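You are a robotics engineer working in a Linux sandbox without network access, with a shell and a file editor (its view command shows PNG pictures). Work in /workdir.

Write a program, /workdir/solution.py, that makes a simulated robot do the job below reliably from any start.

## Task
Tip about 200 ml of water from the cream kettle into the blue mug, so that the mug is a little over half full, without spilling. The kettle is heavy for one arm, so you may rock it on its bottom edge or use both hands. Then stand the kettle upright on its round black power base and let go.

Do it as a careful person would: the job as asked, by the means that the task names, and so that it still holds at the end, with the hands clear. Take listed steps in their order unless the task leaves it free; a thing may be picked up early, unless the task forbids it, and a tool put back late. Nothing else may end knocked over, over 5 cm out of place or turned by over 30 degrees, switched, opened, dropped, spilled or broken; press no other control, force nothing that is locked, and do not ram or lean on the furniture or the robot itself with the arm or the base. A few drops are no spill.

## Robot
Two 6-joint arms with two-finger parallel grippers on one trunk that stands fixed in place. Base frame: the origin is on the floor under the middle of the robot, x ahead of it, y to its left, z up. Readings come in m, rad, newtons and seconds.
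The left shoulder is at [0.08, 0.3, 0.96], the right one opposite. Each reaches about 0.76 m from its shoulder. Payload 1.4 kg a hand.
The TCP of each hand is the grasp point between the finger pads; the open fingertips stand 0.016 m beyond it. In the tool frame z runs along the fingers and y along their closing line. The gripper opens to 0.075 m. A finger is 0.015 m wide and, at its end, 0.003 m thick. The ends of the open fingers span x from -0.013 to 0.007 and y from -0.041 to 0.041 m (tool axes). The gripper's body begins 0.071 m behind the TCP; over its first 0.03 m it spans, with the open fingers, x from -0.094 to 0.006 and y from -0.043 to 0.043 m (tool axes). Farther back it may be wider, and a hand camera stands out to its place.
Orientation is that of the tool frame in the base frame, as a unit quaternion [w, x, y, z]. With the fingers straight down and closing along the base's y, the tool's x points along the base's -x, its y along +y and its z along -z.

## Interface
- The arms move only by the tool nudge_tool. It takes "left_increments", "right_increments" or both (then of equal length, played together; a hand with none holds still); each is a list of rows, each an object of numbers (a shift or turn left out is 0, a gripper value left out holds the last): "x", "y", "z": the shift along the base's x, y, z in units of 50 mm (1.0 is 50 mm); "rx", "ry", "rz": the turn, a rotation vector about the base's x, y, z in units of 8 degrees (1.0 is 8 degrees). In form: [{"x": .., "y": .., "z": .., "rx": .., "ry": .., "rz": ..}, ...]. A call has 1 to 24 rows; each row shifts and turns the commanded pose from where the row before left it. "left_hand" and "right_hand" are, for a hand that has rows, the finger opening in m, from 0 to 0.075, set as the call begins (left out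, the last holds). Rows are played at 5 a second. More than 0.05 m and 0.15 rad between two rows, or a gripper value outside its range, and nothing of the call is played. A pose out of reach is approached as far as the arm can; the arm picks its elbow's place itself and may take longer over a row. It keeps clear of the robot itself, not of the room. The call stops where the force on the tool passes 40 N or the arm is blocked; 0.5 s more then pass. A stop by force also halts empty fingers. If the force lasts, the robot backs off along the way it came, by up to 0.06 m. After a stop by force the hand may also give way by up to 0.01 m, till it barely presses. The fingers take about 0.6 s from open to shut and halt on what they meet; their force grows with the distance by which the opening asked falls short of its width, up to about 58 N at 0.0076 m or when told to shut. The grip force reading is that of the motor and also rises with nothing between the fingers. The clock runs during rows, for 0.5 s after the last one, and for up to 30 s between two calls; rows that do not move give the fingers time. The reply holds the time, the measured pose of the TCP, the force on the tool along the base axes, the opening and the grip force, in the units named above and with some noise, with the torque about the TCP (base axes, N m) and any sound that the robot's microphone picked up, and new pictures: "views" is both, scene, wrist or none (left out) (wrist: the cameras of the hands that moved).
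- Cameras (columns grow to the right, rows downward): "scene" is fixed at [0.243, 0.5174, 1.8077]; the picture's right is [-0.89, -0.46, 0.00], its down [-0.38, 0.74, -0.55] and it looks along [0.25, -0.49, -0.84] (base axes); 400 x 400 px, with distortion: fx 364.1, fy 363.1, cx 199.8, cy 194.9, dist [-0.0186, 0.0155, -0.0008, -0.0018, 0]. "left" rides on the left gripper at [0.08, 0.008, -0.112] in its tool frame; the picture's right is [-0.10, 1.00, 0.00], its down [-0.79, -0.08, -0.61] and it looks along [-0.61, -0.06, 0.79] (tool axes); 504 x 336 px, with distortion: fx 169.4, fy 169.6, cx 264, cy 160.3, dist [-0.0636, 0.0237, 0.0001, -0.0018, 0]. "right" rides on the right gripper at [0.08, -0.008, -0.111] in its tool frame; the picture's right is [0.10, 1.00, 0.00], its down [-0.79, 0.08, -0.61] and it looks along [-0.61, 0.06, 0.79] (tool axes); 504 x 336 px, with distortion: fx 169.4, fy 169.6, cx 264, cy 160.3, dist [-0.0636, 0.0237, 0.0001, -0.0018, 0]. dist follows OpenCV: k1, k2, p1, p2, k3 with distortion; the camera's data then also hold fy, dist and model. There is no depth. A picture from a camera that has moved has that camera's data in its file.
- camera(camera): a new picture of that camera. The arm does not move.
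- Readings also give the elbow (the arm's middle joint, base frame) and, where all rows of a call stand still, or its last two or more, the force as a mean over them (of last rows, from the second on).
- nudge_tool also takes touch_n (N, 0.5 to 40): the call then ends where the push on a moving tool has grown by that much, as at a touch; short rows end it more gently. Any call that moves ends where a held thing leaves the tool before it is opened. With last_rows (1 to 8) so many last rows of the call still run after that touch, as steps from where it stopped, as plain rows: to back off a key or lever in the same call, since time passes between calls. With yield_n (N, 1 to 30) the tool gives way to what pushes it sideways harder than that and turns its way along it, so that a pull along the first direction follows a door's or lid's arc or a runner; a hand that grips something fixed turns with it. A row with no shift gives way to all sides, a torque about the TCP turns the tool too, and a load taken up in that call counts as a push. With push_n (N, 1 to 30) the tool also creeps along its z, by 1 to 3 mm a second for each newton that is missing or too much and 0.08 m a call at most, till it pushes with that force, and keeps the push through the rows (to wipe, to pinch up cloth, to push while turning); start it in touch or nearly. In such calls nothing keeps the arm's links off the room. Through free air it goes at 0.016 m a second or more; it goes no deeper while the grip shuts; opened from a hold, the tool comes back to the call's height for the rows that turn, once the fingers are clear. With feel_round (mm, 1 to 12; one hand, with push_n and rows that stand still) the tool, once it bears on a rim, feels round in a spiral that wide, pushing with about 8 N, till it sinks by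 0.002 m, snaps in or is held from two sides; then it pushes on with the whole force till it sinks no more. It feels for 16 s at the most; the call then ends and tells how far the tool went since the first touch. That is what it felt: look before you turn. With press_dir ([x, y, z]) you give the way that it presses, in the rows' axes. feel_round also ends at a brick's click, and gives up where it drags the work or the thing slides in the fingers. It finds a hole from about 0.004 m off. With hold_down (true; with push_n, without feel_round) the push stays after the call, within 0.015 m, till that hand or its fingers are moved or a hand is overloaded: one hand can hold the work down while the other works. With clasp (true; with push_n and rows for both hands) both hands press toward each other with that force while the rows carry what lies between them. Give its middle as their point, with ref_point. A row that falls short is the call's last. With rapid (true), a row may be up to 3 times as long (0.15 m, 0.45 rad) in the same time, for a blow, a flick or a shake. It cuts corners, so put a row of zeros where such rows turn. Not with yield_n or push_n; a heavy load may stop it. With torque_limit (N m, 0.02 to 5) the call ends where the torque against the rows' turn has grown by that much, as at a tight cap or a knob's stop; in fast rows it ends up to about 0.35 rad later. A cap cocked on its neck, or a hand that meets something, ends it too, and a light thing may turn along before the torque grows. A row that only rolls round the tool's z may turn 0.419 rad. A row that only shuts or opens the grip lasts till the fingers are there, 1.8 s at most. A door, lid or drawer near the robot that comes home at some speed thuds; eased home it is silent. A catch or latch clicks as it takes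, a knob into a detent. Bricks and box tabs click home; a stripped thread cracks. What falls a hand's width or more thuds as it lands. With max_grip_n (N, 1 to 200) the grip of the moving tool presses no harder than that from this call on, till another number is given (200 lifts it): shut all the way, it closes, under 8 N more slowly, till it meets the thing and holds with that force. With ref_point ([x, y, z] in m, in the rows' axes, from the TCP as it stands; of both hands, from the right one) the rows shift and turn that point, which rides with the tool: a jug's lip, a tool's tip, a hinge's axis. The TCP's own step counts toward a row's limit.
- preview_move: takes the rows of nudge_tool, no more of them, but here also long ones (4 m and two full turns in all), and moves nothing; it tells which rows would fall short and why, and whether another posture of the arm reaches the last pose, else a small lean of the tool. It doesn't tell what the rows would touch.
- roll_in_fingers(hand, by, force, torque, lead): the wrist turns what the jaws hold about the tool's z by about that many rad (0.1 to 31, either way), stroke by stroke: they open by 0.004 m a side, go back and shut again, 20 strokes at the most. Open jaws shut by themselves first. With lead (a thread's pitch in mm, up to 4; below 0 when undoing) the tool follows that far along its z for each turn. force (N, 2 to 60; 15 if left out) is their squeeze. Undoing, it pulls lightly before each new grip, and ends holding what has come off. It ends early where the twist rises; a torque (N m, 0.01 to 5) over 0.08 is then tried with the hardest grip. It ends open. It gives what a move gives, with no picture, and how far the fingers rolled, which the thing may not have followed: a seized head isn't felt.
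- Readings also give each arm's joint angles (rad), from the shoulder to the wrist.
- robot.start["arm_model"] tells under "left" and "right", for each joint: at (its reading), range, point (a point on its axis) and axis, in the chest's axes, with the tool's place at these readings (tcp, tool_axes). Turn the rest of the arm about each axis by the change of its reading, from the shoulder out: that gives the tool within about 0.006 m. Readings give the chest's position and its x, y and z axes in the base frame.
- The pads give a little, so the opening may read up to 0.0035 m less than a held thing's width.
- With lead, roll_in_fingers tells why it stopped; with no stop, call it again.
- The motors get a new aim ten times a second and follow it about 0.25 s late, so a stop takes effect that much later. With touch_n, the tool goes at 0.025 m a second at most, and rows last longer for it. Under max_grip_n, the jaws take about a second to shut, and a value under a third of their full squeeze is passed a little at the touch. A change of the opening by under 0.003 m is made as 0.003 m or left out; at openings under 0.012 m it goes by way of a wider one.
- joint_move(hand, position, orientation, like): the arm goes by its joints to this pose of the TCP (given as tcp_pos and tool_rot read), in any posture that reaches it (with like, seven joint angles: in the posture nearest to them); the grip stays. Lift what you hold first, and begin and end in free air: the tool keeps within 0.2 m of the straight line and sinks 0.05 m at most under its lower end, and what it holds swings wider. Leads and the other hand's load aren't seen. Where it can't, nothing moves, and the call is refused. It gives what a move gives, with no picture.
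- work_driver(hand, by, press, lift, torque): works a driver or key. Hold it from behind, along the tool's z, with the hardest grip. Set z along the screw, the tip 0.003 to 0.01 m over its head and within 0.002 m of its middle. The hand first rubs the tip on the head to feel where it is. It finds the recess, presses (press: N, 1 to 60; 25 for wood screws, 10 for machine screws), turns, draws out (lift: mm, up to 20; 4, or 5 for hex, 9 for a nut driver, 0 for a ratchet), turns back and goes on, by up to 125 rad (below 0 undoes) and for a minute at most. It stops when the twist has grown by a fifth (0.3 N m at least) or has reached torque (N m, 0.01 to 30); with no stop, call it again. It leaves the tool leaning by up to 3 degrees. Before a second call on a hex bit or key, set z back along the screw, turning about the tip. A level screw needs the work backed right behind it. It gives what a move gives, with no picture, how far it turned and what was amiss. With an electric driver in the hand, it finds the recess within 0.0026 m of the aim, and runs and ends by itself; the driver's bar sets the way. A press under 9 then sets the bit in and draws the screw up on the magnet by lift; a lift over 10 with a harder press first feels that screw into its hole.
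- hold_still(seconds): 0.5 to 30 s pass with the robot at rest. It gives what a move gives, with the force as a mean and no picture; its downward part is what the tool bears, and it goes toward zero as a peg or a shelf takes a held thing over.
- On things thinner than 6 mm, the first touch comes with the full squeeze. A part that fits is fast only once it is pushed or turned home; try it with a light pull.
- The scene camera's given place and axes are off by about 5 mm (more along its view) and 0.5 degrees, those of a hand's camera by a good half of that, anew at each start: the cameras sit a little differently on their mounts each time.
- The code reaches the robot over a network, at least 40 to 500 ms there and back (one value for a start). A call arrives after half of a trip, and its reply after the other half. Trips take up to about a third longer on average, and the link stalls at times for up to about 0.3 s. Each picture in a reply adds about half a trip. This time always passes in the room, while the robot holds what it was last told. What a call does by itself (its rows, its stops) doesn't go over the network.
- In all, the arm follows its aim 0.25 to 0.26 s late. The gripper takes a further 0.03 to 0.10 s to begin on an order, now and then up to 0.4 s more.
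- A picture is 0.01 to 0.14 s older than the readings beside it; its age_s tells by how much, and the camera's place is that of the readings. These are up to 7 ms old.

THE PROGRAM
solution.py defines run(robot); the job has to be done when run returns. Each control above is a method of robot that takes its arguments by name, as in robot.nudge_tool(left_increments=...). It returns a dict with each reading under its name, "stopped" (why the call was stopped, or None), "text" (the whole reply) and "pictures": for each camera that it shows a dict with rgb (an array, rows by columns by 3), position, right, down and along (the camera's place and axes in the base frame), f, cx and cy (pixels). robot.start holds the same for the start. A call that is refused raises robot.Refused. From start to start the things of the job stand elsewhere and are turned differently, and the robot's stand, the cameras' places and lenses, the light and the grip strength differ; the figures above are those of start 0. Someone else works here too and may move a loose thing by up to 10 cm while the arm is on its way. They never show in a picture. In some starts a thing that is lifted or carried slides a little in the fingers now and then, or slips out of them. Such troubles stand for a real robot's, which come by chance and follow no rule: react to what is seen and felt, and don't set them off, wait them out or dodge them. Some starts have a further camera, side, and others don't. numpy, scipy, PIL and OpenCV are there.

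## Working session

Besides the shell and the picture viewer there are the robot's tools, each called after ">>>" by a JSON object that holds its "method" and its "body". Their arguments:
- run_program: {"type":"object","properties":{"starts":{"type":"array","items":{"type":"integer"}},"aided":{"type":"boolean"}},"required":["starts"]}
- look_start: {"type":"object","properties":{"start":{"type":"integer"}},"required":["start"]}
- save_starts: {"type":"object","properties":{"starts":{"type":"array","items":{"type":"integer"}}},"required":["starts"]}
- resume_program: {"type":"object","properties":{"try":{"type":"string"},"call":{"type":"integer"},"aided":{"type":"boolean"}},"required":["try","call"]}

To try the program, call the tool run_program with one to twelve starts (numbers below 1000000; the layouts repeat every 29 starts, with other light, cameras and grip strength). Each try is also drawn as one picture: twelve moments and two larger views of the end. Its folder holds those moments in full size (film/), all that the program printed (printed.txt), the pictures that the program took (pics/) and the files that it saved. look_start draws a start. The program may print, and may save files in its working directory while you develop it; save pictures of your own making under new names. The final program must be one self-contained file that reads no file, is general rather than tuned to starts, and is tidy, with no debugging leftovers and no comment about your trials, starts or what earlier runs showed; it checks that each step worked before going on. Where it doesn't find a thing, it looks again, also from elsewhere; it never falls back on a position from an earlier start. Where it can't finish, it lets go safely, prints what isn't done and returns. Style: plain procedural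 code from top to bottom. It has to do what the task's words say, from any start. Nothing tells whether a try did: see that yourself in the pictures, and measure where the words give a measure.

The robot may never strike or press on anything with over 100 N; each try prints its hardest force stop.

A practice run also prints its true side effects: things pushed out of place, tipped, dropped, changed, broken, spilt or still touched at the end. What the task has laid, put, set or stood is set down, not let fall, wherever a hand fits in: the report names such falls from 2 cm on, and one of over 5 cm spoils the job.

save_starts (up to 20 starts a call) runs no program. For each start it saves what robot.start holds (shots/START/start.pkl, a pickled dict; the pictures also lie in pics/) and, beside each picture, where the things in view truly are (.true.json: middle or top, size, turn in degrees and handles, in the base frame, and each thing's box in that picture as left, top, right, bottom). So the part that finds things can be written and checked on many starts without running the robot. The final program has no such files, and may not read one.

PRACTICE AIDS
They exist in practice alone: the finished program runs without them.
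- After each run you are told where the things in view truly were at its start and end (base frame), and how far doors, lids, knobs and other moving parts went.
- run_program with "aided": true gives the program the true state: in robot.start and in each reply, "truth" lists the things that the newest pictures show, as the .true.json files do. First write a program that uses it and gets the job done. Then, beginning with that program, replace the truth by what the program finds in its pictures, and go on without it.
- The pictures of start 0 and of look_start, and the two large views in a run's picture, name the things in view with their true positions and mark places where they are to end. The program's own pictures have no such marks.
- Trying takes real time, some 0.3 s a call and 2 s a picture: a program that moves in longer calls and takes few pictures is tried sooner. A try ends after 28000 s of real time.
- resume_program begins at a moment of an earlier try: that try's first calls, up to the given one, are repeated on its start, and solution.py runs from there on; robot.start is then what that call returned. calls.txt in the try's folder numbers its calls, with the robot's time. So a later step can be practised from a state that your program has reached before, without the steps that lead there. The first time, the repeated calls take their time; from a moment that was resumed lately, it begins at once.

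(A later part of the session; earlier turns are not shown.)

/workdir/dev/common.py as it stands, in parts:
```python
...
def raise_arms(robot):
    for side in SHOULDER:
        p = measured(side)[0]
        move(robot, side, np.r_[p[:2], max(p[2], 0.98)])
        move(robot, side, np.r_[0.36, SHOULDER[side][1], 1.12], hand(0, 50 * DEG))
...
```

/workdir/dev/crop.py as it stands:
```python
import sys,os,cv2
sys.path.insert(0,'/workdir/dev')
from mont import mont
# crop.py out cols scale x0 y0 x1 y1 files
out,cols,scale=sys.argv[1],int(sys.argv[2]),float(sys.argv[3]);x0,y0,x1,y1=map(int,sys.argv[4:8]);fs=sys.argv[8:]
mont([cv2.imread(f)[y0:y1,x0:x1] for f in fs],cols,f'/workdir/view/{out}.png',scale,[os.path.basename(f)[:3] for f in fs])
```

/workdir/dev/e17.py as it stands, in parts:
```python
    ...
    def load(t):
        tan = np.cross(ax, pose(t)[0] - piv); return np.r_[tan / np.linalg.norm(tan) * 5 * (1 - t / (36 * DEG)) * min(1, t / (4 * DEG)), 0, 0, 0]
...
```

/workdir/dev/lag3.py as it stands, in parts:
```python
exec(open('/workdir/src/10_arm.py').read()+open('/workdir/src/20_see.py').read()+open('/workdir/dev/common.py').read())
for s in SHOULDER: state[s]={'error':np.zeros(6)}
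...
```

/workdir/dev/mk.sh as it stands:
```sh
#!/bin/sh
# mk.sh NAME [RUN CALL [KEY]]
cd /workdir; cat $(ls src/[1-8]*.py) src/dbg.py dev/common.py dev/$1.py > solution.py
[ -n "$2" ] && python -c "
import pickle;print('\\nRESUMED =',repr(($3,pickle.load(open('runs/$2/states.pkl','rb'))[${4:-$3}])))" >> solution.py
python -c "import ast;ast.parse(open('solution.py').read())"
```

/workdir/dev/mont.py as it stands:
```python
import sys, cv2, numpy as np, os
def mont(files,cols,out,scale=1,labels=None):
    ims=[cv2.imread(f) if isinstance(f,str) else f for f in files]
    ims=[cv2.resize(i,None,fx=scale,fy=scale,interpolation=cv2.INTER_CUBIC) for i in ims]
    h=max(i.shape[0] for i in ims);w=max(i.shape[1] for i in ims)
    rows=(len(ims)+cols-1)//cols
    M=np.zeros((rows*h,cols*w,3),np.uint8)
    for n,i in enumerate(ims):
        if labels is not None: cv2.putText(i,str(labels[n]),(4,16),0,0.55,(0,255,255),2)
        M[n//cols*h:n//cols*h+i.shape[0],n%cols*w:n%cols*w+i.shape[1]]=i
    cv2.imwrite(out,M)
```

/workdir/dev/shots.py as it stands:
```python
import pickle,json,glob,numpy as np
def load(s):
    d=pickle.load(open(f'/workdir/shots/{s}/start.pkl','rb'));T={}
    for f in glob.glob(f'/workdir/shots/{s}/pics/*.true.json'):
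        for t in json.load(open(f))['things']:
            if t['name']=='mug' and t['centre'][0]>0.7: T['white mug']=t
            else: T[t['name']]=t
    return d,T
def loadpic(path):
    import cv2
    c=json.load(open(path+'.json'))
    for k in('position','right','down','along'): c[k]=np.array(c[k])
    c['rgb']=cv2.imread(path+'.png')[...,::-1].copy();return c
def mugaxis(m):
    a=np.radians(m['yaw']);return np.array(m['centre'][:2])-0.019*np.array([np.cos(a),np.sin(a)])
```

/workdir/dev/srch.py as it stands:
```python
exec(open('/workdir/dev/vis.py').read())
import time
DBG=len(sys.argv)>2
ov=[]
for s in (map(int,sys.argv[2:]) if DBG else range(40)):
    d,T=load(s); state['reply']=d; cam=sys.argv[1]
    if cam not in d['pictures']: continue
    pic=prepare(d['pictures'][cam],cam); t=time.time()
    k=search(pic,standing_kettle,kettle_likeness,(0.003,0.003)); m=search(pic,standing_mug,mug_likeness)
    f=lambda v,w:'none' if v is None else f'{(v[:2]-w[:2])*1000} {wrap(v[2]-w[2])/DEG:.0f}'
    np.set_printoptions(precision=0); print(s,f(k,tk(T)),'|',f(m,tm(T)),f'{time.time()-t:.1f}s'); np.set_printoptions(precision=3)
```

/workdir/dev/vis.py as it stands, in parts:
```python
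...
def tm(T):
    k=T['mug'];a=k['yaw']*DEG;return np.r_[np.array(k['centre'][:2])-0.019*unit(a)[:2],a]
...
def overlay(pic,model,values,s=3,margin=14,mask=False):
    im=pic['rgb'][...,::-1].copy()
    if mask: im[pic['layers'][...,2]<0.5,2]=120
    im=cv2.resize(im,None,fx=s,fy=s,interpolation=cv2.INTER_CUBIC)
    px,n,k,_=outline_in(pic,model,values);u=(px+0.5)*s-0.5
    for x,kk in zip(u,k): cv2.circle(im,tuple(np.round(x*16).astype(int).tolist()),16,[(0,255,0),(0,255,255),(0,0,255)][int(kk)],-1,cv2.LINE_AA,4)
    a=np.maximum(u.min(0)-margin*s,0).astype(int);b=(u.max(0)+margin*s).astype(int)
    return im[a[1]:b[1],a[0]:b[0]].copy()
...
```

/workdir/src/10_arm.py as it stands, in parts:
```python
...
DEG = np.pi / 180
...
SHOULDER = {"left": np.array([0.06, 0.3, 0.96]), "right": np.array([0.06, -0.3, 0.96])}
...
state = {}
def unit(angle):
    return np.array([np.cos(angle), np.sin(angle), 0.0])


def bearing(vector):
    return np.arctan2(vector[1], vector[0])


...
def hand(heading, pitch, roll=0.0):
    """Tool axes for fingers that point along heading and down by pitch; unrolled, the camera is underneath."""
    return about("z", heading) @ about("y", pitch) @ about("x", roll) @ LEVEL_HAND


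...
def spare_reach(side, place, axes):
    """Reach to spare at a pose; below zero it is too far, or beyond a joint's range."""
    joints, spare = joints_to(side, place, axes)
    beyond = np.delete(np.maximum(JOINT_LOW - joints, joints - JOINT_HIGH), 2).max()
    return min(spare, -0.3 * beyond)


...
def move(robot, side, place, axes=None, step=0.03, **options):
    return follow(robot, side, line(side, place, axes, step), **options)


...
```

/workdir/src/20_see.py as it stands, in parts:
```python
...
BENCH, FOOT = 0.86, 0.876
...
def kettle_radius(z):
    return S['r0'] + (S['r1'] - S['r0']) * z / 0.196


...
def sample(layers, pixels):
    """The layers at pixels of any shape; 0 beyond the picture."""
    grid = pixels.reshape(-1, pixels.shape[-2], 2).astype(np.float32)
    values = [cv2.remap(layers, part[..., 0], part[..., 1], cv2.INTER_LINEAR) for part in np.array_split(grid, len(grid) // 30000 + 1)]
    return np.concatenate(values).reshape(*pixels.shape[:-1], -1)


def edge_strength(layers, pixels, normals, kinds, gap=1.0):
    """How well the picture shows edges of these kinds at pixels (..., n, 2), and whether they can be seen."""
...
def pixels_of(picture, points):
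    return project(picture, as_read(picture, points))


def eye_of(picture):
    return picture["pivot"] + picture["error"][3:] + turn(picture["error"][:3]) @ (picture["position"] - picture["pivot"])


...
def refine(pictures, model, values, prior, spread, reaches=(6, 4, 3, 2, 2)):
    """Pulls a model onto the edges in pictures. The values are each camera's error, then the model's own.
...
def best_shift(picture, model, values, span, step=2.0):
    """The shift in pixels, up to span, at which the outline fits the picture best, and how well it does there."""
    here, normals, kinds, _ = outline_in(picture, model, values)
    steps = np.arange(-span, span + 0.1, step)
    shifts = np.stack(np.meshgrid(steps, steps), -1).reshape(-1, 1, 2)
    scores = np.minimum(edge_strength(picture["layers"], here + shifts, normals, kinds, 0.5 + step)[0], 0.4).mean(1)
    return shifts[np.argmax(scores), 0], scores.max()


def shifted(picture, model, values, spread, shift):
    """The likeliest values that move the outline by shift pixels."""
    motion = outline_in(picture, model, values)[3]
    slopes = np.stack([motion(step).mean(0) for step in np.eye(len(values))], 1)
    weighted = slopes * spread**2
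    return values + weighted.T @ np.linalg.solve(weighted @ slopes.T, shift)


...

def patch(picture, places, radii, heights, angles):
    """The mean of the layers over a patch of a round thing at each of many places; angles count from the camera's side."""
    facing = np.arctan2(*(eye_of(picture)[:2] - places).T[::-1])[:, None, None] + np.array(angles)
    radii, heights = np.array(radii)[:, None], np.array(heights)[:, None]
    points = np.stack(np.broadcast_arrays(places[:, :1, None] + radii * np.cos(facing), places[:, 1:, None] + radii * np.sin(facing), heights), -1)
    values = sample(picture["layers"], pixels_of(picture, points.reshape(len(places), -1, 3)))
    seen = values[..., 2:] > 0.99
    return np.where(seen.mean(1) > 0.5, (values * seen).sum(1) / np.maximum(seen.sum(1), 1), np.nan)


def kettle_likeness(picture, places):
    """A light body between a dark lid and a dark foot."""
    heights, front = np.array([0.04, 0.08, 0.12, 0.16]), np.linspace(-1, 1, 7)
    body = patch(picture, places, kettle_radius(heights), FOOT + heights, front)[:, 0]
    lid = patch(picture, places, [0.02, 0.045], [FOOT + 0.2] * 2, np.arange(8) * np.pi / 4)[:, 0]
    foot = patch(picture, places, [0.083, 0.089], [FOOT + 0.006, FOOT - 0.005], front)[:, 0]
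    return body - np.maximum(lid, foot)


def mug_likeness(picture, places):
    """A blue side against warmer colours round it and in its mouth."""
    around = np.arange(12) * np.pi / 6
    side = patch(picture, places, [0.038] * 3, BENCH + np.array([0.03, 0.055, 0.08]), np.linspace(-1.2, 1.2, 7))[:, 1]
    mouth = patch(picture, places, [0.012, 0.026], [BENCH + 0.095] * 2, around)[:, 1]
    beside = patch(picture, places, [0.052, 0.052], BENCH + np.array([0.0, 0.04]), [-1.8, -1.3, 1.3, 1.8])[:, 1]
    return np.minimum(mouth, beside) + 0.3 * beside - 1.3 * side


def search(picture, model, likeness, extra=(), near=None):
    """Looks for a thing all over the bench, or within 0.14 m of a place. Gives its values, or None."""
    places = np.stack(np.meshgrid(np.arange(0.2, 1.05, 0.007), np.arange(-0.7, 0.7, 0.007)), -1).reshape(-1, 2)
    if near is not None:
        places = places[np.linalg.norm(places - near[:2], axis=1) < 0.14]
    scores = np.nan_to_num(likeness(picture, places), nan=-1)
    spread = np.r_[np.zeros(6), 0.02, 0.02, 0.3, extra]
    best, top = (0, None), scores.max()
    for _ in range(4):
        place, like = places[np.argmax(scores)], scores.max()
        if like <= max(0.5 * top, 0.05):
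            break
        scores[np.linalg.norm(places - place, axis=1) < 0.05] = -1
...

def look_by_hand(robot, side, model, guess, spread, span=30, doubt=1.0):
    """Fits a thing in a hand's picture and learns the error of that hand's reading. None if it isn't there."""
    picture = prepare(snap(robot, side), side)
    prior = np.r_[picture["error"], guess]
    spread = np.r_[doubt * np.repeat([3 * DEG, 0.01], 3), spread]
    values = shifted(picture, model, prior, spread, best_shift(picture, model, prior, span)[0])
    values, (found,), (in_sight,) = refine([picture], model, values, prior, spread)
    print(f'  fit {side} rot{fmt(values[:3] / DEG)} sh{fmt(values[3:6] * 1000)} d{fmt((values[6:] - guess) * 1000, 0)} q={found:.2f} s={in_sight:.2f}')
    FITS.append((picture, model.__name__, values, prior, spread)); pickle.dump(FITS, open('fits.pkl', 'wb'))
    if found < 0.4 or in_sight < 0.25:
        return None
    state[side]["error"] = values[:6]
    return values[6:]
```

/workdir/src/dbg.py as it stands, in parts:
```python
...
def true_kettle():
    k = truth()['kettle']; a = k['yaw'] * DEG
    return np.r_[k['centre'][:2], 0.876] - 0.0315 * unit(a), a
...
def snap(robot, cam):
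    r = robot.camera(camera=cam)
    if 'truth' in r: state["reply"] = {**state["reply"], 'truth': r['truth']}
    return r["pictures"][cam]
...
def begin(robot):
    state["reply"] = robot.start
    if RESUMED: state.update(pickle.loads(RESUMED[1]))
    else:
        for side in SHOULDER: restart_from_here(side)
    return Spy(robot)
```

View /workdir/view/a.png

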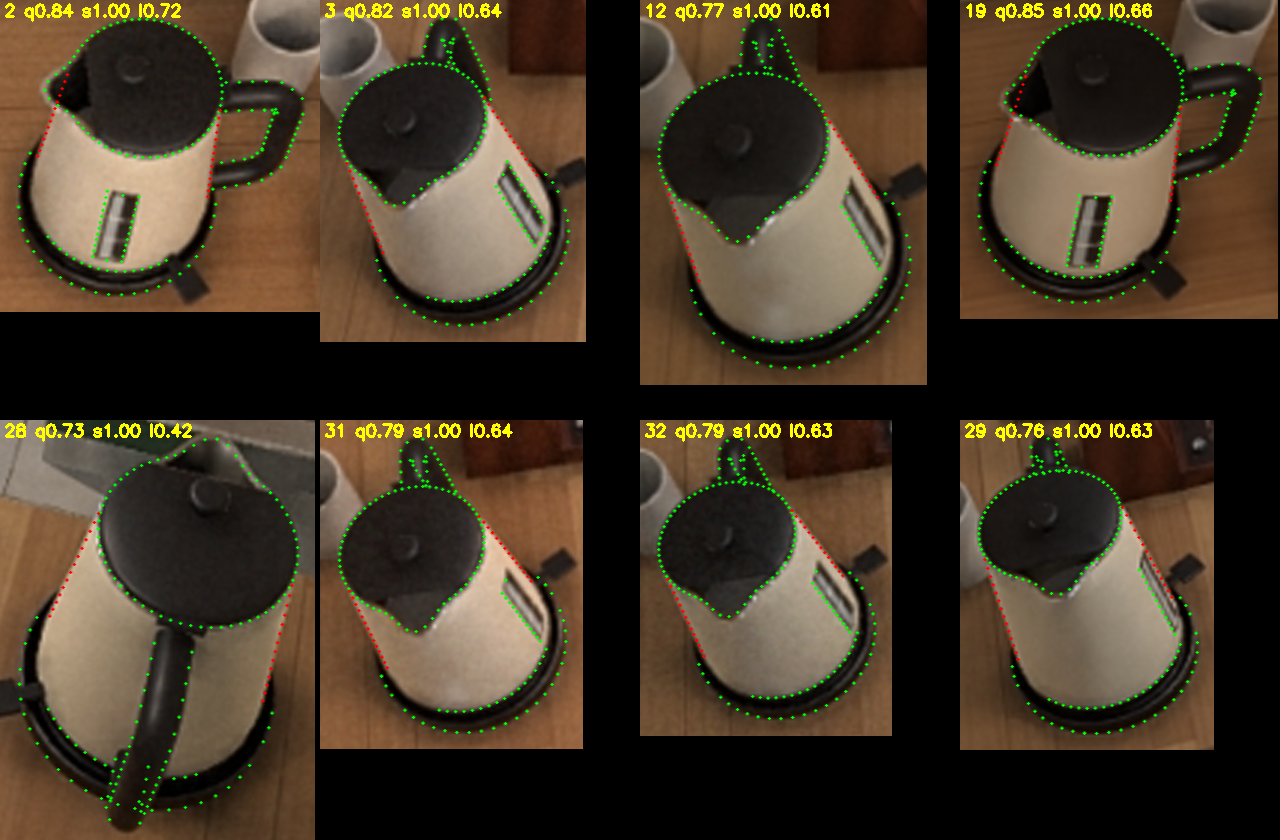

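```bash
cd /workdir; python - <<'E'
s=open('src/20_see.py').read()
s=s.replace('''    scores = np.minimum(edge_strength(picture["layers"], here + shifts, normals, kinds, 0.5 + step)[0], 0.4).mean(1)
''','''    strength, seen = edge_strength(picture["layers"], here + shifts, normals, kinds, 0.5 + step)
    scores = (np.minimum(strength, 0.3) - 0.1 * seen).sum(1)
''')
i=s.index("def patch("); j=s.index("def look_by_hand(")
s=s[:i]+'''def patch(picture, places, radii, heights, angles):
    """Brightness and warmth on rings round each of many places; angles count from the camera's side. Neutral where hidden."""
    facing = np.arctan2(*(eye_of(picture)[:2] - places).T[::-1])[:, None, None] + np.array(angles)
    radii, heights = np.array(radii)[:, None], np.array(heights)[:, None]
    points = np.stack(np.broadcast_arrays(places[:, :1, None] + radii * np.cos(facing), places[:, 1:, None] + radii * np.sin(facing), heights), -1)
    values = sample(picture["layers"], pixels_of(picture, points))
    return np.where(values[..., 2] > 0.99, values[..., 0], 0.7), values[..., 1] * (values[..., 2] > 0.99)


def kettle_likeness(picture, places):
    """A light body between a dark lid and a dark foot."""
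    heights, front = np.array([0.04, 0.1, 0.16]), np.linspace(-1, 1, 5)
    body = patch(picture, places, kettle_radius(heights), FOOT + heights, front)[0]
    lid = patch(picture, places, [0.02, 0.045], [FOOT + 0.2] * 2, np.arange(6) * np.pi / 3)[0]
    foot = patch(picture, places, [0.083, 0.089], [FOOT + 0.006, FOOT - 0.005], front)[0]
    return body.mean((1, 2)) - np.maximum(lid.mean((1, 2)), foot.mean((1, 2)))


def mug_likeness(picture, places):
    """A round rim with a blue side under it or a blue handle beside it."""
    around, rim = np.arange(24) * np.pi / 12, BENCH + 0.095
    side = patch(picture, places, [0.038] * 2, [BENCH + 0.03, BENCH + 0.07], np.linspace(-1, 1, 5))[1]
    handle = patch(picture, places, [0.052, 0.066], [rim - 0.013, rim - 0.02], around)[1]
    blue = np.clip(np.maximum(-side.mean((1, 2)), -handle.mean(1).min(1)) / 0.12, 0, 1)
    shade, warmth = patch(picture, places[blue > 0.1], [0.036, 0.043], [rim] * 2, around)
    blue[blue <= 0.1] = 0
    blue[blue > 0] *= np.minimum(np.hypot(shade[:, 0] - shade[:, 1], 1.5 * (warmth[:, 0] - warmth[:, 1])) / 0.3, 1).mean(1)
    return blue


def search(picture, model, likeness, extra=(), near=None):
    """Looks for a thing all over the bench, or within 0.14 m of a place. Gives its values, or None."""
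    places = np.stack(np.meshgrid(np.arange(0.2, 1.05, 0.004), np.arange(-0.7, 0.7, 0.004)), -1).reshape(-1, 2)
    if near is not None:
        places = places[np.linalg.norm(places - near[:2], axis=1) < 0.14]
    scores = likeness(picture, places)
    spread = np.r_[np.zeros(6), 0.02, 0.02, 0.3, extra]
    best, top = (0, None), scores.max()
    for _ in range(5):
        place, like = places[np.argmax(scores)], scores.max()
        if like <= max(0.6 * top, 0.2):
            break
        scores[np.linalg.norm(places - place, axis=1) < 0.03] = 0
        trials = [np.r_[picture["error"], place, angle, np.zeros(len(extra))] for angle in np.arange(-180, 180, 6) * DEG]
        fits = [best_shift(picture, model, values, 4, 1.0) for values in trials]
        for index in np.argsort([-score for _, score in fits])[:3]:
            values = shifted(picture, model, trials[index], spread * (np.arange(len(spread)) < 8), fits[index][0])
            values, (found,), (in_sight,) = refine([picture], model, values, values, spread, (3, 2, 2, 2))
            merit = best_shift(picture, model, values, 0, 1.0)[1]
            if DBG: print('   ', values[6:9].round(3), round(like, 2), found.round(2), in_sight.round(2), round(merit, 1))
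            if found > 0.55 and in_sight > 0.55 and merit > best[0]:
                best = (merit, values[6:]); state['q'] = (like, found, merit)
    return best[1]
DBG = False


'''+s[j:]
open('src/20_see.py','w').write(s)
s=open('dev/srch.py').read()
s=s.replace("k=search(pic,standing_kettle,kettle_likeness,(0.003,0.003)); m=search(pic,standing_mug,mug_likeness)","k=search(pic,standing_kettle,kettle_likeness,(0.003,0.003)); qk=state.pop('q',(0,0,0)); m=search(pic,standing_mug,mug_likeness); qm=state.pop('q',(0,0,0))").replace("'|',f(m,tm(T)),","'l%.2f q%.2f m%.0f'%qk,'|',f(m,tm(T)),'l%.2f q%.2f m%.0f'%qm,")
open('dev/srch.py','w').write(s)
E
python dev/srch.py scene
```

```text
0 [-10.  -8.] 0 l0.70 q0.76 m24 | [-11.  -6.] 0 l0.92 q0.84 m17 2.3s
1 [-1. -1.] 0 l0.81 q0.87 m36 | [ 1. -4.] 1 l0.97 q0.72 m11 1.6s
2 [-12.   3.] 0 l0.75 q0.86 m36 | [-11.   2.] -0 l0.94 q0.74 m16 1.6s
3 [-1.  3.] 0 l0.70 q0.82 m31 | [2. 3.] 0 l0.98 q0.77 m14 1.8s
4 [ 3. -7.] 0 l0.74 q0.82 m33 | [ 1. -7.] 1 l1.00 q0.82 m13 1.3s
5 [14. -4.] 4 l0.50 q0.75 m24 | [13. -3.] -0 l0.63 q0.64 m18 2.3s
6 [ 8. -7.] 1 l0.68 q0.75 m24 | none l0.00 q0.00 m0 2.0s
7 [-9. -5.] -1 l0.89 q0.83 m27 | [-11.  -6.] -4 l0.94 q0.76 m14 1.7s
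8 [-1. -1.] -0 l0.67 q0.79 m24 | [-2. -3.] 0 l0.98 q0.89 m18 2.0s
9 [ 17. -11.] -1 l0.57 q0.75 m22 | [ 21. -15.] 0 l0.84 q0.80 m16 2.0s
10 [10. -6.] -0 l0.77 q0.86 m36 | [10. -4.] -1 l0.95 q0.78 m16 1.9s
11 [-7.  8.] 5 l0.65 q0.75 m22 | none l0.00 q0.00 m0 2.0s
12 [ 5. -3.] -0 l0.66 q0.78 m27 | [ 4. -1.] 3 l0.99 q0.81 m16 1.7s
13 [11. -3.] -0 l0.71 q0.85 m36 | [ 6. -2.] 0 l0.97 q0.85 m17 1.6s
14 [-14.   7.] 0 l0.65 q0.86 m35 | [-15.   6.] 1 l0.86 q0.70 m13 1.9s
15 [-4.  5.] -0 l0.65 q0.77 m24 | none l0.00 q0.00 m0 2.0s
16 [  5. -10.] -0 l0.60 q0.75 m22 | [  1. -15.] -0 l0.96 q0.86 m17 2.5s
17 [-0. 18.] -1 l0.56 q0.79 m25 | [-3. 23.] -1 l0.97 q0.79 m15 1.7s
18 [ 10. -11.] -0 l0.62 q0.71 m21 | [  4. -11.] 0 l0.99 q0.82 m16 1.9s
19 [5. 8.] 0 l0.79 q0.85 m36 | [ 4. 10.] -0 l0.94 q0.78 m16 1.5s
20 [-7.  5.] -0 l0.54 q0.83 m32 | none l0.00 q0.00 m0 1.9s
21 [  8. -10.] -0 l0.58 q0.75 m22 | [ 7. -8.] 2 l0.97 q0.77 m17 1.7s
22 [ 0. -5.] 1 l0.80 q0.85 m36 | [-1. -9.] 0 l0.96 q0.81 m16 1.4s
23 [-1. -3.] 0 l0.80 q0.81 m30 | [-4. -3.] -0 l1.00 q0.72 m14 1.6s
24 [  7. -10.] -0 l0.70 q0.79 m26 | [ 4. -9.] -1 l0.79 q0.81 m12 1.9s
25 [4. 1.] -1 l0.79 q0.81 m30 | [-0.  1.] -1 l0.96 q0.72 m14 1.8s
26 [ 3. -9.] -0 l0.59 q0.77 m22 | [  2. -10.] 1 l0.99 q0.88 m17 3.1s
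27 [-9. -0.] -1 l0.52 q0.78 m21 | [-10.   4.] -0 l0.97 q0.78 m18 2.5s
28 [-4.  2.] 1 l0.54 q0.76 m23 | [-3. -4.] 1 l0.97 q0.83 m16 1.8s
29 [ 6. -8.] -0 l0.68 q0.76 m24 | [ 2. -7.] 0 l0.92 q0.85 m17 1.9s
30 [13.  1.] 1 l0.44 q0.77 m25 | [9. 0.] -0 l0.97 q0.91 m17 2.4s
31 [17.  3.] 0 l0.67 q0.79 m27 | [16.  5.] 1 l0.95 q0.79 m14 2.1s
32 [8. 3.] 0 l0.68 q0.80 m28 | [6. 5.] 0 l0.99 q0.77 m14 2.0s
33 [3. 9.] 1 l0.69 q0.76 m24 | [2. 9.] 1 l0.98 q0.79 m15 1.8s
34 [6. 4.] 0 l0.38 q0.76 m21 | [6. 3.] 1 l0.95 q0.86 m18 2.1s
35 [4. 3.] 0 l0.61 q0.74 m22 | none l0.00 q0.00 m0 2.1s
36 [ 1. -0.] -0 l0.89 q0.84 m27 | [ 2. -4.] -3 l0.90 q0.78 m14 1.7s
37 [-10.   2.] 0 l0.80 q0.80 m32 | [-8. -0.] 1 l0.95 q0.70 m12 1.7s
38 [ -5. -10.] 1 l0.67 q0.74 m24 | [ -5. -16.] 0 l0.96 q0.84 m16 1.8s
39 [2. 4.] -0 l0.77 q0.86 m35 | [-1.  7.] 2 l1.00 q0.81 m14 1.6s
```

```bash
cd /workdir; cat > dev/fits.py <<'E'
exec(open('/workdir/dev/vis.py').read())
for f in sorted(glob.glob('/workdir/src/[4-8]*.py')): exec(compile(open(f).read(),f,'exec'))
ov=[];lab=[];scale=float(os.environ.get('S',1.6));cols=int(os.environ.get('C',2))
for a in sys.argv[1:]:
    run,_,sel=a.partition(':')
    F=pickle.load(open(f'/workdir/runs/{run}/fits.pkl','rb'))
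    for i in (map(int,sel.split(',')) if sel else range(len(F))):
        pics,name,v,prior,spread=F[i]
        if isinstance(pics,dict): pics=[pics]
        for k,pic in enumerate(pics):
            ov.append(overlay(pic,globals()[name],np.r_[v[6*k:6*k+6],v[6*len(pics):]],scale*(1 if pic['f']<250 else 1.6),40,mask='M' in os.environ));lab.append(f'{run}:{i}')
mont(ov,cols,'/workdir/view/a.png',1,lab)
E
python dev/fits.py 030_start1 030_start2 031_start6
```

```text
(no output)
```

View /workdir/view/a.png

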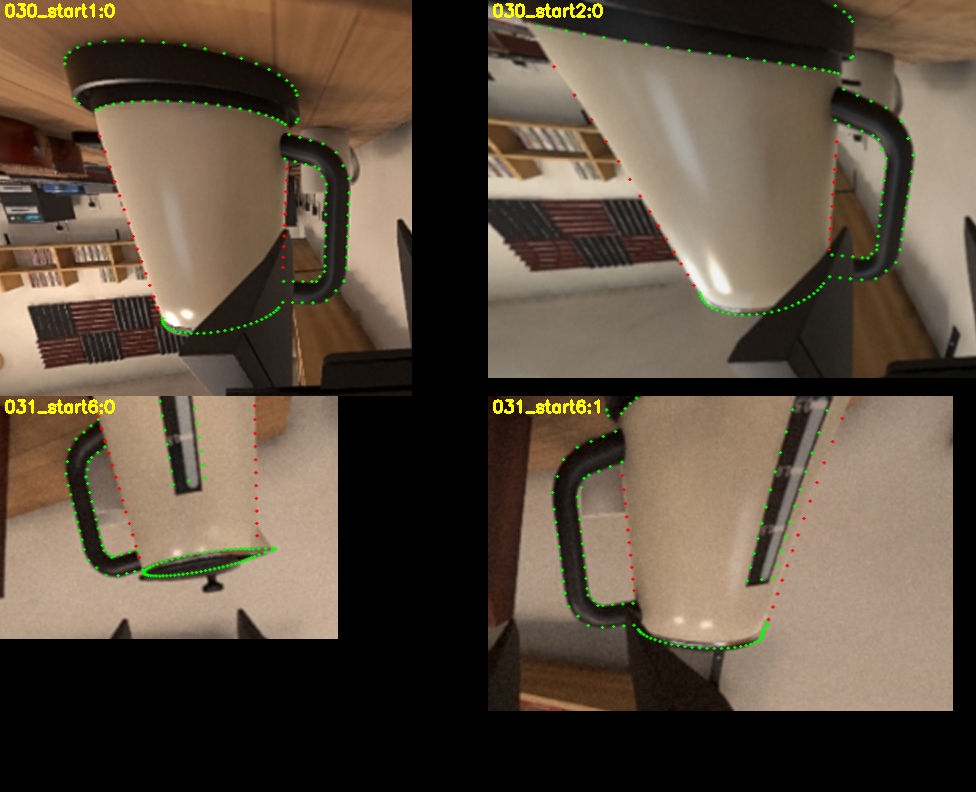

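```bash
cd /workdir; ls runs/031_start6/pics/*left.png; f=$(ls runs/031_start6/pics/*left.png); python dev/crop.py a 2 5 150 0 330 170 $f
```

```text
runs/031_start6/pics/000_left.png
runs/031_start6/pics/008_left.png
runs/031_start6/pics/025_left.png
```

View /workdir/view/a.png

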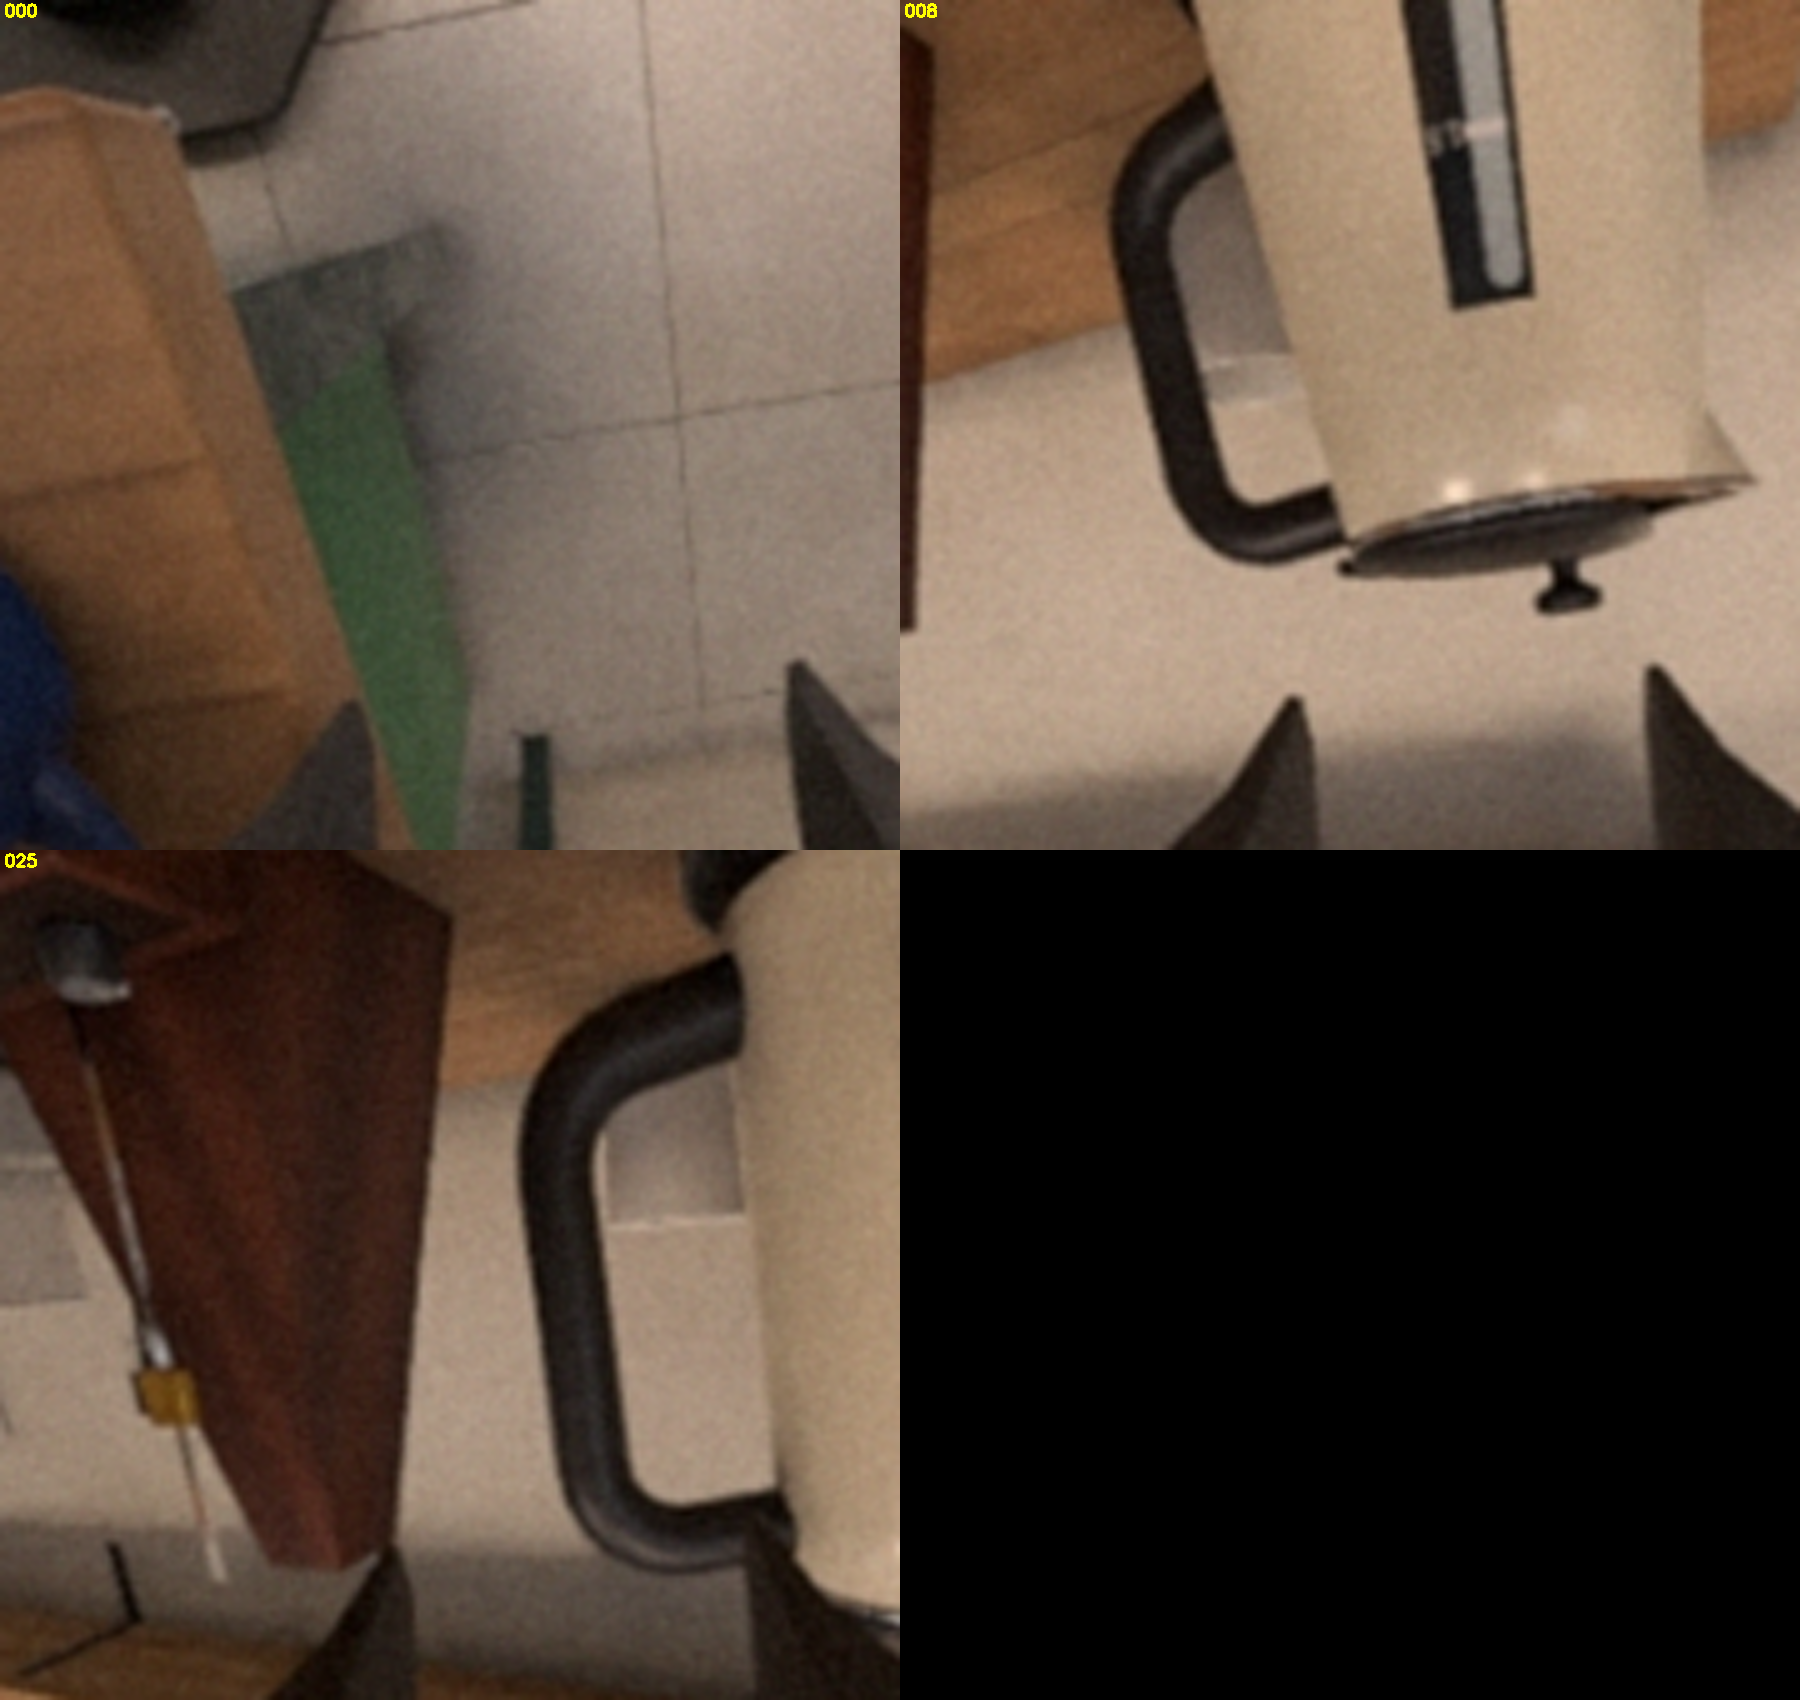

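```bash
cd /workdir; cat > dev/e23.py <<'E'
def run(robot):
    robot = begin(robot); snap(robot, 'scene'); side = 'left'
    c, a = true_kettle(); raise_arms(robot); h = bearing(c - SHOULDER[side]); D = []
    for back, z, dh, pit, roll, az in ((0.2, 1.12, 0, 45, 0, 0), (0.16, 1.12, 0, 25, 0, 0), (0.16, 1.05, 0, 25, 0, 0), (0.18, 1.03, 0, 5, 0, 0), (0.18, 1.05, 30, 25, 0, 20), (0.18, 1.05, -30, 25, 0, -20),
                                       (0.2, 1.05, -25, 25, 0, 25), (0.2, 1.05, -20, 20, 60, 0), (0.2, 1.05, 20, 20, -60, 0), (0.2, 1.07, -40, 15, 100, 0), (0.2, 1.07, 40, 15, -100, 0),
                                       (0.3, 1.1, 0, 45, 0, 0), (0.3, 1.1, 45, 30, 0, 10), (0.3, 1.1, -45, 30, 0, -10), (0.25, 1.2, 0, 65, 0, 0), (0.2, 1.12, 0, 45, 0, 0)):
        p = c - back * unit(h + az * DEG); p[2] = z; R = hand(h + dh * DEG, pit * DEG, roll * DEG)
        if spare_reach(side, p, R) < 0.005: print('skip', back, z, dh, pit, roll); continue
        move(robot, side, p, R); pic = snap(robot, side)
        D.append((pic, dict(state['reply']), state[side]['way'].copy())); D[-1][1].pop('pictures', None)
    pickle.dump((D, c, a), open('looks.pkl', 'wb'))
E
sh dev/mk.sh e23
```

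```text
(no output)
```

>>> {"method": "run_program", "body": {"starts": [1,2,6,12], "aided": true}}

```text
start 1: the program ran to its end; ended at 39 s after 27 calls; force stops 0; side effects: none; picture: runs/038_start1/film.png
truly, at the start (base frame, m): kettle middle [0.794, 0.068, 0.974], turned -45.0 degrees; mug middle [0.438, -0.121, 0.907], turned 21.0 degrees; kettle base middle [0.772, 0.091, 0.871], turned -45.0 degrees; ukulele middle [0.779, -0.41, 0.894], turned -137.0 degrees; cleaning sponge middle [0.587, -0.007, 0.875]; plug middle [0.511, 0.61, 0.886], turned -45.0 degrees; tap head middle [0.585, 0.514, 1.009], turned to 0.0 degrees (shut 0.0, open 85.0); ukulele a string middle [0.757, -0.412, 0.929], slid to -0.0 (shut 0.0, open 0.003); ukulele e string middle [0.765, -0.404, 0.929], slid to -0.0 (shut 0.0, open 0.003); ukulele c string middle [0.774, -0.397, 0.929], slid to -0.0 (shut 0.0, open 0.003); ukulele g string middle [0.782, -0.389, 0.929], slid to -0.0 (shut 0.0, open 0.003); picks drawer middle [0.748, -0.242, 0.66], slid to 0.0 (shut 0.0, open 0.35); bench tuner middle [0.82, -0.24, 0.87], turned -45.0 degrees; kettle switch middle [0.743, -0.017, 0.898], turned to 0.0 degrees (shut 0.0, open 14.0)
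truly, at the end (base frame, m): kettle middle [0.794, 0.068, 0.974], turned -45.0 degrees; mug middle [0.438, -0.121, 0.907], turned 21.0 degrees; kettle base middle [0.772, 0.091, 0.871], turned -45.0 degrees; kettle lid middle [0.775, 0.088, 1.075], turned to -0.0 degrees (shut 0.0, open 82.0); tap head middle [0.585, 0.514, 1.009], turned to 0.0 degrees (shut 0.0, open 85.0); cleaning sponge middle [0.587, -0.007, 0.875]; kettle switch middle [0.743, -0.017, 0.898], turned to 0.0 degrees (shut 0.0, open 14.0); ukulele middle [0.779, -0.41, 0.894], turned -137.0 degrees; plug middle [0.511, 0.61, 0.886], turned -45.0 degrees
truly, parts that move: tap head turns from 0 (shut) to 85 (open) degrees: 0 at the start, 0 to 0 on the way, 0 at the end; ukulele a string slides from 0 (shut) to 3 (open) mm: -0 at the start, -0 to -0 on the way, -0 at the end; ukulele e string slides from 0 (shut) to 3 (open) mm: -0 at the start, -0 to -0 on the way, -0 at the end; ukulele c string slides from 0 (shut) to 3 (open) mm: -0 at the start, -0 to -0 on the way, -0 at the end; ukulele g string slides from 0 (shut) to 3 (open) mm: -0 at the start, -0 to -0 on the way, -0 at the end; picks drawer slides from 0 (shut) to 350 (open) mm: 0 at the start, 0 to 0 on the way, 0 at the end; kettle switch turns from 0 (shut) to 14 (open) degrees: 0 at the start, 0 to 0 on the way, 0 at the end; kettle lid turns from 0 (shut) to 82 (open) degrees: -0 at the start, -0 to -0 on the way, -0 at the end
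skip 0.2 1.12 0 45 0
skip 0.2 1.07 -40 15 100
skip 0.2 1.07 40 15 -100
skip 0.25 1.2 0 65 0
skip 0.2 1.12 0 45 0

start 2: the program ran to its end; ended at 39 s after 27 calls; force stops 0; side effects: none; picture: runs/038_start2/film.png
truly, at the start (base frame, m): kettle middle [0.794, 0.068, 0.974], turned -45.0 degrees; mug middle [0.451, -0.103, 0.907], turned 45.0 degrees; kettle base middle [0.772, 0.091, 0.871], turned -45.0 degrees; ukulele middle [0.779, -0.41, 0.894], turned -137.0 degrees; cleaning sponge middle [0.587, -0.007, 0.875]; plug middle [0.511, 0.61, 0.886], turned -45.0 degrees; tap head middle [0.585, 0.514, 1.009], turned to 0.0 degrees (shut 0.0, open 85.0); ukulele a string middle [0.757, -0.412, 0.929], slid to -0.0 (shut 0.0, open 0.003); ukulele e string middle [0.765, -0.404, 0.929], slid to -0.0 (shut 0.0, open 0.003); ukulele c string middle [0.774, -0.397, 0.929], slid to -0.0 (shut 0.0, open 0.003); ukulele g string middle [0.782, -0.389, 0.929], slid to -0.0 (shut 0.0, open 0.003); picks drawer middle [0.748, -0.242, 0.66], slid to 0.0 (shut 0.0, open 0.35); bench tuner middle [0.82, -0.24, 0.87], turned -45.0 degrees; kettle switch middle [0.743, -0.017, 0.898], turned to 0.0 degrees (shut 0.0, open 14.0)
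truly, at the end (base frame, m): kettle middle [0.794, 0.068, 0.974], turned -45.0 degrees; mug middle [0.451, -0.103, 0.907], turned 45.0 degrees; kettle base middle [0.772, 0.091, 0.871], turned -45.0 degrees; kettle lid middle [0.775, 0.088, 1.075], turned to -0.0 degrees (shut 0.0, open 82.0); tap head middle [0.585, 0.514, 1.009], turned to 0.0 degrees (shut 0.0, open 85.0); cleaning sponge middle [0.587, -0.007, 0.875]; kettle switch middle [0.743, -0.017, 0.898], turned to 0.0 degrees (shut 0.0, open 14.0); ukulele middle [0.779, -0.41, 0.894], turned -137.0 degrees; plug middle [0.511, 0.61, 0.886], turned -45.0 degrees
truly, parts that move: tap head turns from 0 (shut) to 85 (open) degrees: 0 at the start, 0 to 0 on the way, 0 at the end; ukulele a string slides from 0 (shut) to 3 (open) mm: -0 at the start, -0 to -0 on the way, -0 at the end; ukulele e string slides from 0 (shut) to 3 (open) mm: -0 at the start, -0 to -0 on the way, -0 at the end; ukulele c string slides from 0 (shut) to 3 (open) mm: -0 at the start, -0 to -0 on the way, -0 at the end; ukulele g string slides from 0 (shut) to 3 (open) mm: -0 at the start, -0 to -0 on the way, -0 at the end; picks drawer slides from 0 (shut) to 350 (open) mm: 0 at the start, 0 to 0 on the way, 0 at the end; kettle switch turns from 0 (shut) to 14 (open) degrees: 0 at the start, 0 to 0 on the way, 0 at the end; kettle lid turns from 0 (shut) to 82 (open) degrees: -0 at the start, -0 to -0 on the way, -0 at the end
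skip 0.2 1.12 0 45 0
skip 0.2 1.07 -40 15 100
skip 0.2 1.07 40 15 -100
skip 0.25 1.2 0 65 0
skip 0.2 1.12 0 45 0

start 6: the program ran to its end; ended at 39 s after 27 calls; force stops 0; side effects: none; picture: runs/038_start6/film.png
truly, at the start (base frame, m): kettle middle [0.76, 0.087, 0.974], turned -90.0 degrees; mug middle [0.382, 0.188, 0.907], turned 48.0 degrees; kettle base middle [0.76, 0.118, 0.871], turned -90.0 degrees; ukulele a string middle [0.394, -0.227, 0.929], slid to -0.0 (shut 0.0, open 0.003); ukulele e string middle [0.405, -0.227, 0.929], slid to -0.0 (shut 0.0, open 0.003); ukulele c string middle [0.417, -0.228, 0.929], slid to -0.0 (shut 0.0, open 0.003); ukulele a peg middle [0.362, -0.427, 0.898], turned to 0.0 degrees (shut -180.0, open 180.0); ukulele g string middle [0.428, -0.228, 0.929], slid to -0.0 (shut 0.0, open 0.003); ukulele e peg middle [0.36, -0.463, 0.898], turned to 0.0 degrees (shut -180.0, open 180.0); ukulele g peg middle [0.446, -0.43, 0.898], turned to -0.0 degrees (shut -180.0, open 180.0); cleaning sponge middle [0.56, 0.18, 0.875]; ukulele middle [0.41, -0.241, 0.894], turned 178.0 degrees; ukulele c peg middle [0.445, -0.466, 0.898], turned to -0.0 degrees (shut -180.0, open 180.0); foam windscreen middle [0.54, -0.43, 0.889]; bench tuner middle [0.56, -0.15, 0.87], turned -90.0 degrees; hand microphone middle [0.39, -0.629, 0.884], turned 95.0 degrees
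truly, at the end (base frame, m): kettle middle [0.76, 0.087, 0.974], turned -90.0 degrees; mug middle [0.382, 0.188, 0.907], turned 48.0 degrees; kettle base middle [0.76, 0.118, 0.871], turned -90.0 degrees; ukulele a string middle [0.394, -0.227, 0.929], slid to -0.0 (shut 0.0, open 0.003); ukulele e string middle [0.405, -0.227, 0.929], slid to -0.0 (shut 0.0, open 0.003); ukulele c string middle [0.417, -0.228, 0.929], slid to -0.0 (shut 0.0, open 0.003); ukulele g string middle [0.428, -0.228, 0.929], slid to -0.0 (shut 0.0, open 0.003); cleaning sponge middle [0.56, 0.18, 0.875]; ukulele a peg middle [0.362, -0.427, 0.898], turned to 0.0 degrees (shut -180.0, open 180.0); ukulele g peg middle [0.446, -0.43, 0.898], turned to -0.0 degrees (shut -180.0, open 180.0); ukulele e peg middle [0.36, -0.463, 0.898], turned to 0.0 degrees (shut -180.0, open 180.0); kettle lid middle [0.761, 0.115, 1.075], turned to -0.0 degrees (shut 0.0, open 82.0); ukulele c peg middle [0.445, -0.466, 0.898], turned to -0.0 degrees (shut -180.0, open 180.0); ukulele middle [0.41, -0.241, 0.894], turned 178.0 degrees; kettle switch middle [0.663, 0.063, 0.898], turned to 0.0 degrees (shut 0.0, open 14.0); foam windscreen middle [0.54, -0.43, 0.889]
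truly, parts that move: ukulele a string slides from 0 (shut) to 3 (open) mm: -0 at the start, -0 to -0 on the way, -0 at the end; ukulele e string slides from 0 (shut) to 3 (open) mm: -0 at the start, -0 to -0 on the way, -0 at the end; ukulele c string slides from 0 (shut) to 3 (open) mm: -0 at the start, -0 to -0 on the way, -0 at the end; ukulele a peg turns from -180 (shut) to 180 (open) degrees: 0 at the start, 0 to 0 on the way, 0 at the end; ukulele g string slides from 0 (shut) to 3 (open) mm: -0 at the start, -0 to -0 on the way, -0 at the end; ukulele e peg turns from -180 (shut) to 180 (open) degrees: 0 at the start, 0 to 0 on the way, 0 at the end; ukulele g peg turns from -180 (shut) to 180 (open) degrees: -0 at the start, -0 to -0 on the way, -0 at the end; ukulele c peg turns from -180 (shut) to 180 (open) degrees: -0 at the start, -0 to -0 on the way, -0 at the end
skip 0.2 1.12 0 45 0
skip 0.2 1.07 -40 15 100
skip 0.2 1.07 40 15 -100
skip 0.25 1.2 0 65 0
skip 0.2 1.12 0 45 0

start 12: the program ran to its end; ended at 41 s after 27 calls; force stops 0; side effects: none; picture: runs/038_start12/film.png
truly, at the start (base frame, m): kettle middle [0.794, 0.068, 0.974], turned -45.0 degrees; mug middle [0.549, -0.146, 0.907], turned -36.0 degrees; kettle base middle [0.772, 0.091, 0.871], turned -45.0 degrees; ukulele middle [0.779, -0.41, 0.894], turned -137.0 degrees; cleaning sponge middle [0.587, -0.007, 0.875]; plug middle [0.511, 0.61, 0.886], turned -45.0 degrees; tap head middle [0.585, 0.514, 1.009], turned to 0.0 degrees (shut 0.0, open 85.0); ukulele a string middle [0.757, -0.412, 0.929], slid to -0.0 (shut 0.0, open 0.003); ukulele e string middle [0.765, -0.404, 0.929], slid to -0.0 (shut 0.0, open 0.003); ukulele c string middle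 [0.774, -0.397, 0.929], slid to -0.0 (shut 0.0, open 0.003); ukulele g string middle [0.782, -0.389, 0.929], slid to -0.0 (shut 0.0, open 0.003); picks drawer middle [0.748, -0.242, 0.66], slid to 0.0 (shut 0.0, open 0.35); bench tuner middle [0.82, -0.24, 0.87], turned -45.0 degrees; kettle switch middle [0.743, -0.017, 0.898], turned to 0.0 degrees (shut 0.0, open 14.0)
truly, at the end (base frame, m): kettle middle [0.794, 0.068, 0.974], turned -45.0 degrees; mug middle [0.549, -0.146, 0.907], turned -36.0 degrees; kettle base middle [0.772, 0.091, 0.871], turned -45.0 degrees; kettle lid middle [0.775, 0.088, 1.075], turned to -0.0 degrees (shut 0.0, open 82.0); tap head middle [0.585, 0.514, 1.009], turned to 0.0 degrees (shut 0.0, open 85.0); cleaning sponge middle [0.587, -0.007, 0.875]; kettle switch middle [0.743, -0.017, 0.898], turned to 0.0 degrees (shut 0.0, open 14.0); ukulele middle [0.779, -0.41, 0.894], turned -137.0 degrees; plug middle [0.511, 0.61, 0.886], turned -45.0 degrees
truly, parts that move: tap head turns from 0 (shut) to 85 (open) degrees: 0 at the start, 0 to 0 on the way, 0 at the end; ukulele a string slides from 0 (shut) to 3 (open) mm: -0 at the start, -0 to -0 on the way, -0 at the end; ukulele e string slides from 0 (shut) to 3 (open) mm: -0 at the start, -0 to -0 on the way, -0 at the end; ukulele c string slides from 0 (shut) to 3 (open) mm: -0 at the start, -0 to -0 on the way, -0 at the end; ukulele g string slides from 0 (shut) to 3 (open) mm: -0 at the start, -0 to -0 on the way, -0 at the end; picks drawer slides from 0 (shut) to 350 (open) mm: 0 at the start, 0 to 0 on the way, 0 at the end; kettle switch turns from 0 (shut) to 14 (open) degrees: 0 at the start, 0 to 0 on the way, 0 at the end; kettle lid turns from 0 (shut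) to 82 (open) degrees: -0 at the start, -0 to -0 on the way, -0 at the end
skip 0.2 1.12 0 45 0
skip 0.2 1.07 -40 15 100
skip 0.2 1.07 40 15 -100
skip 0.25 1.2 0 65 0
skip 0.2 1.12 0 45 0
```

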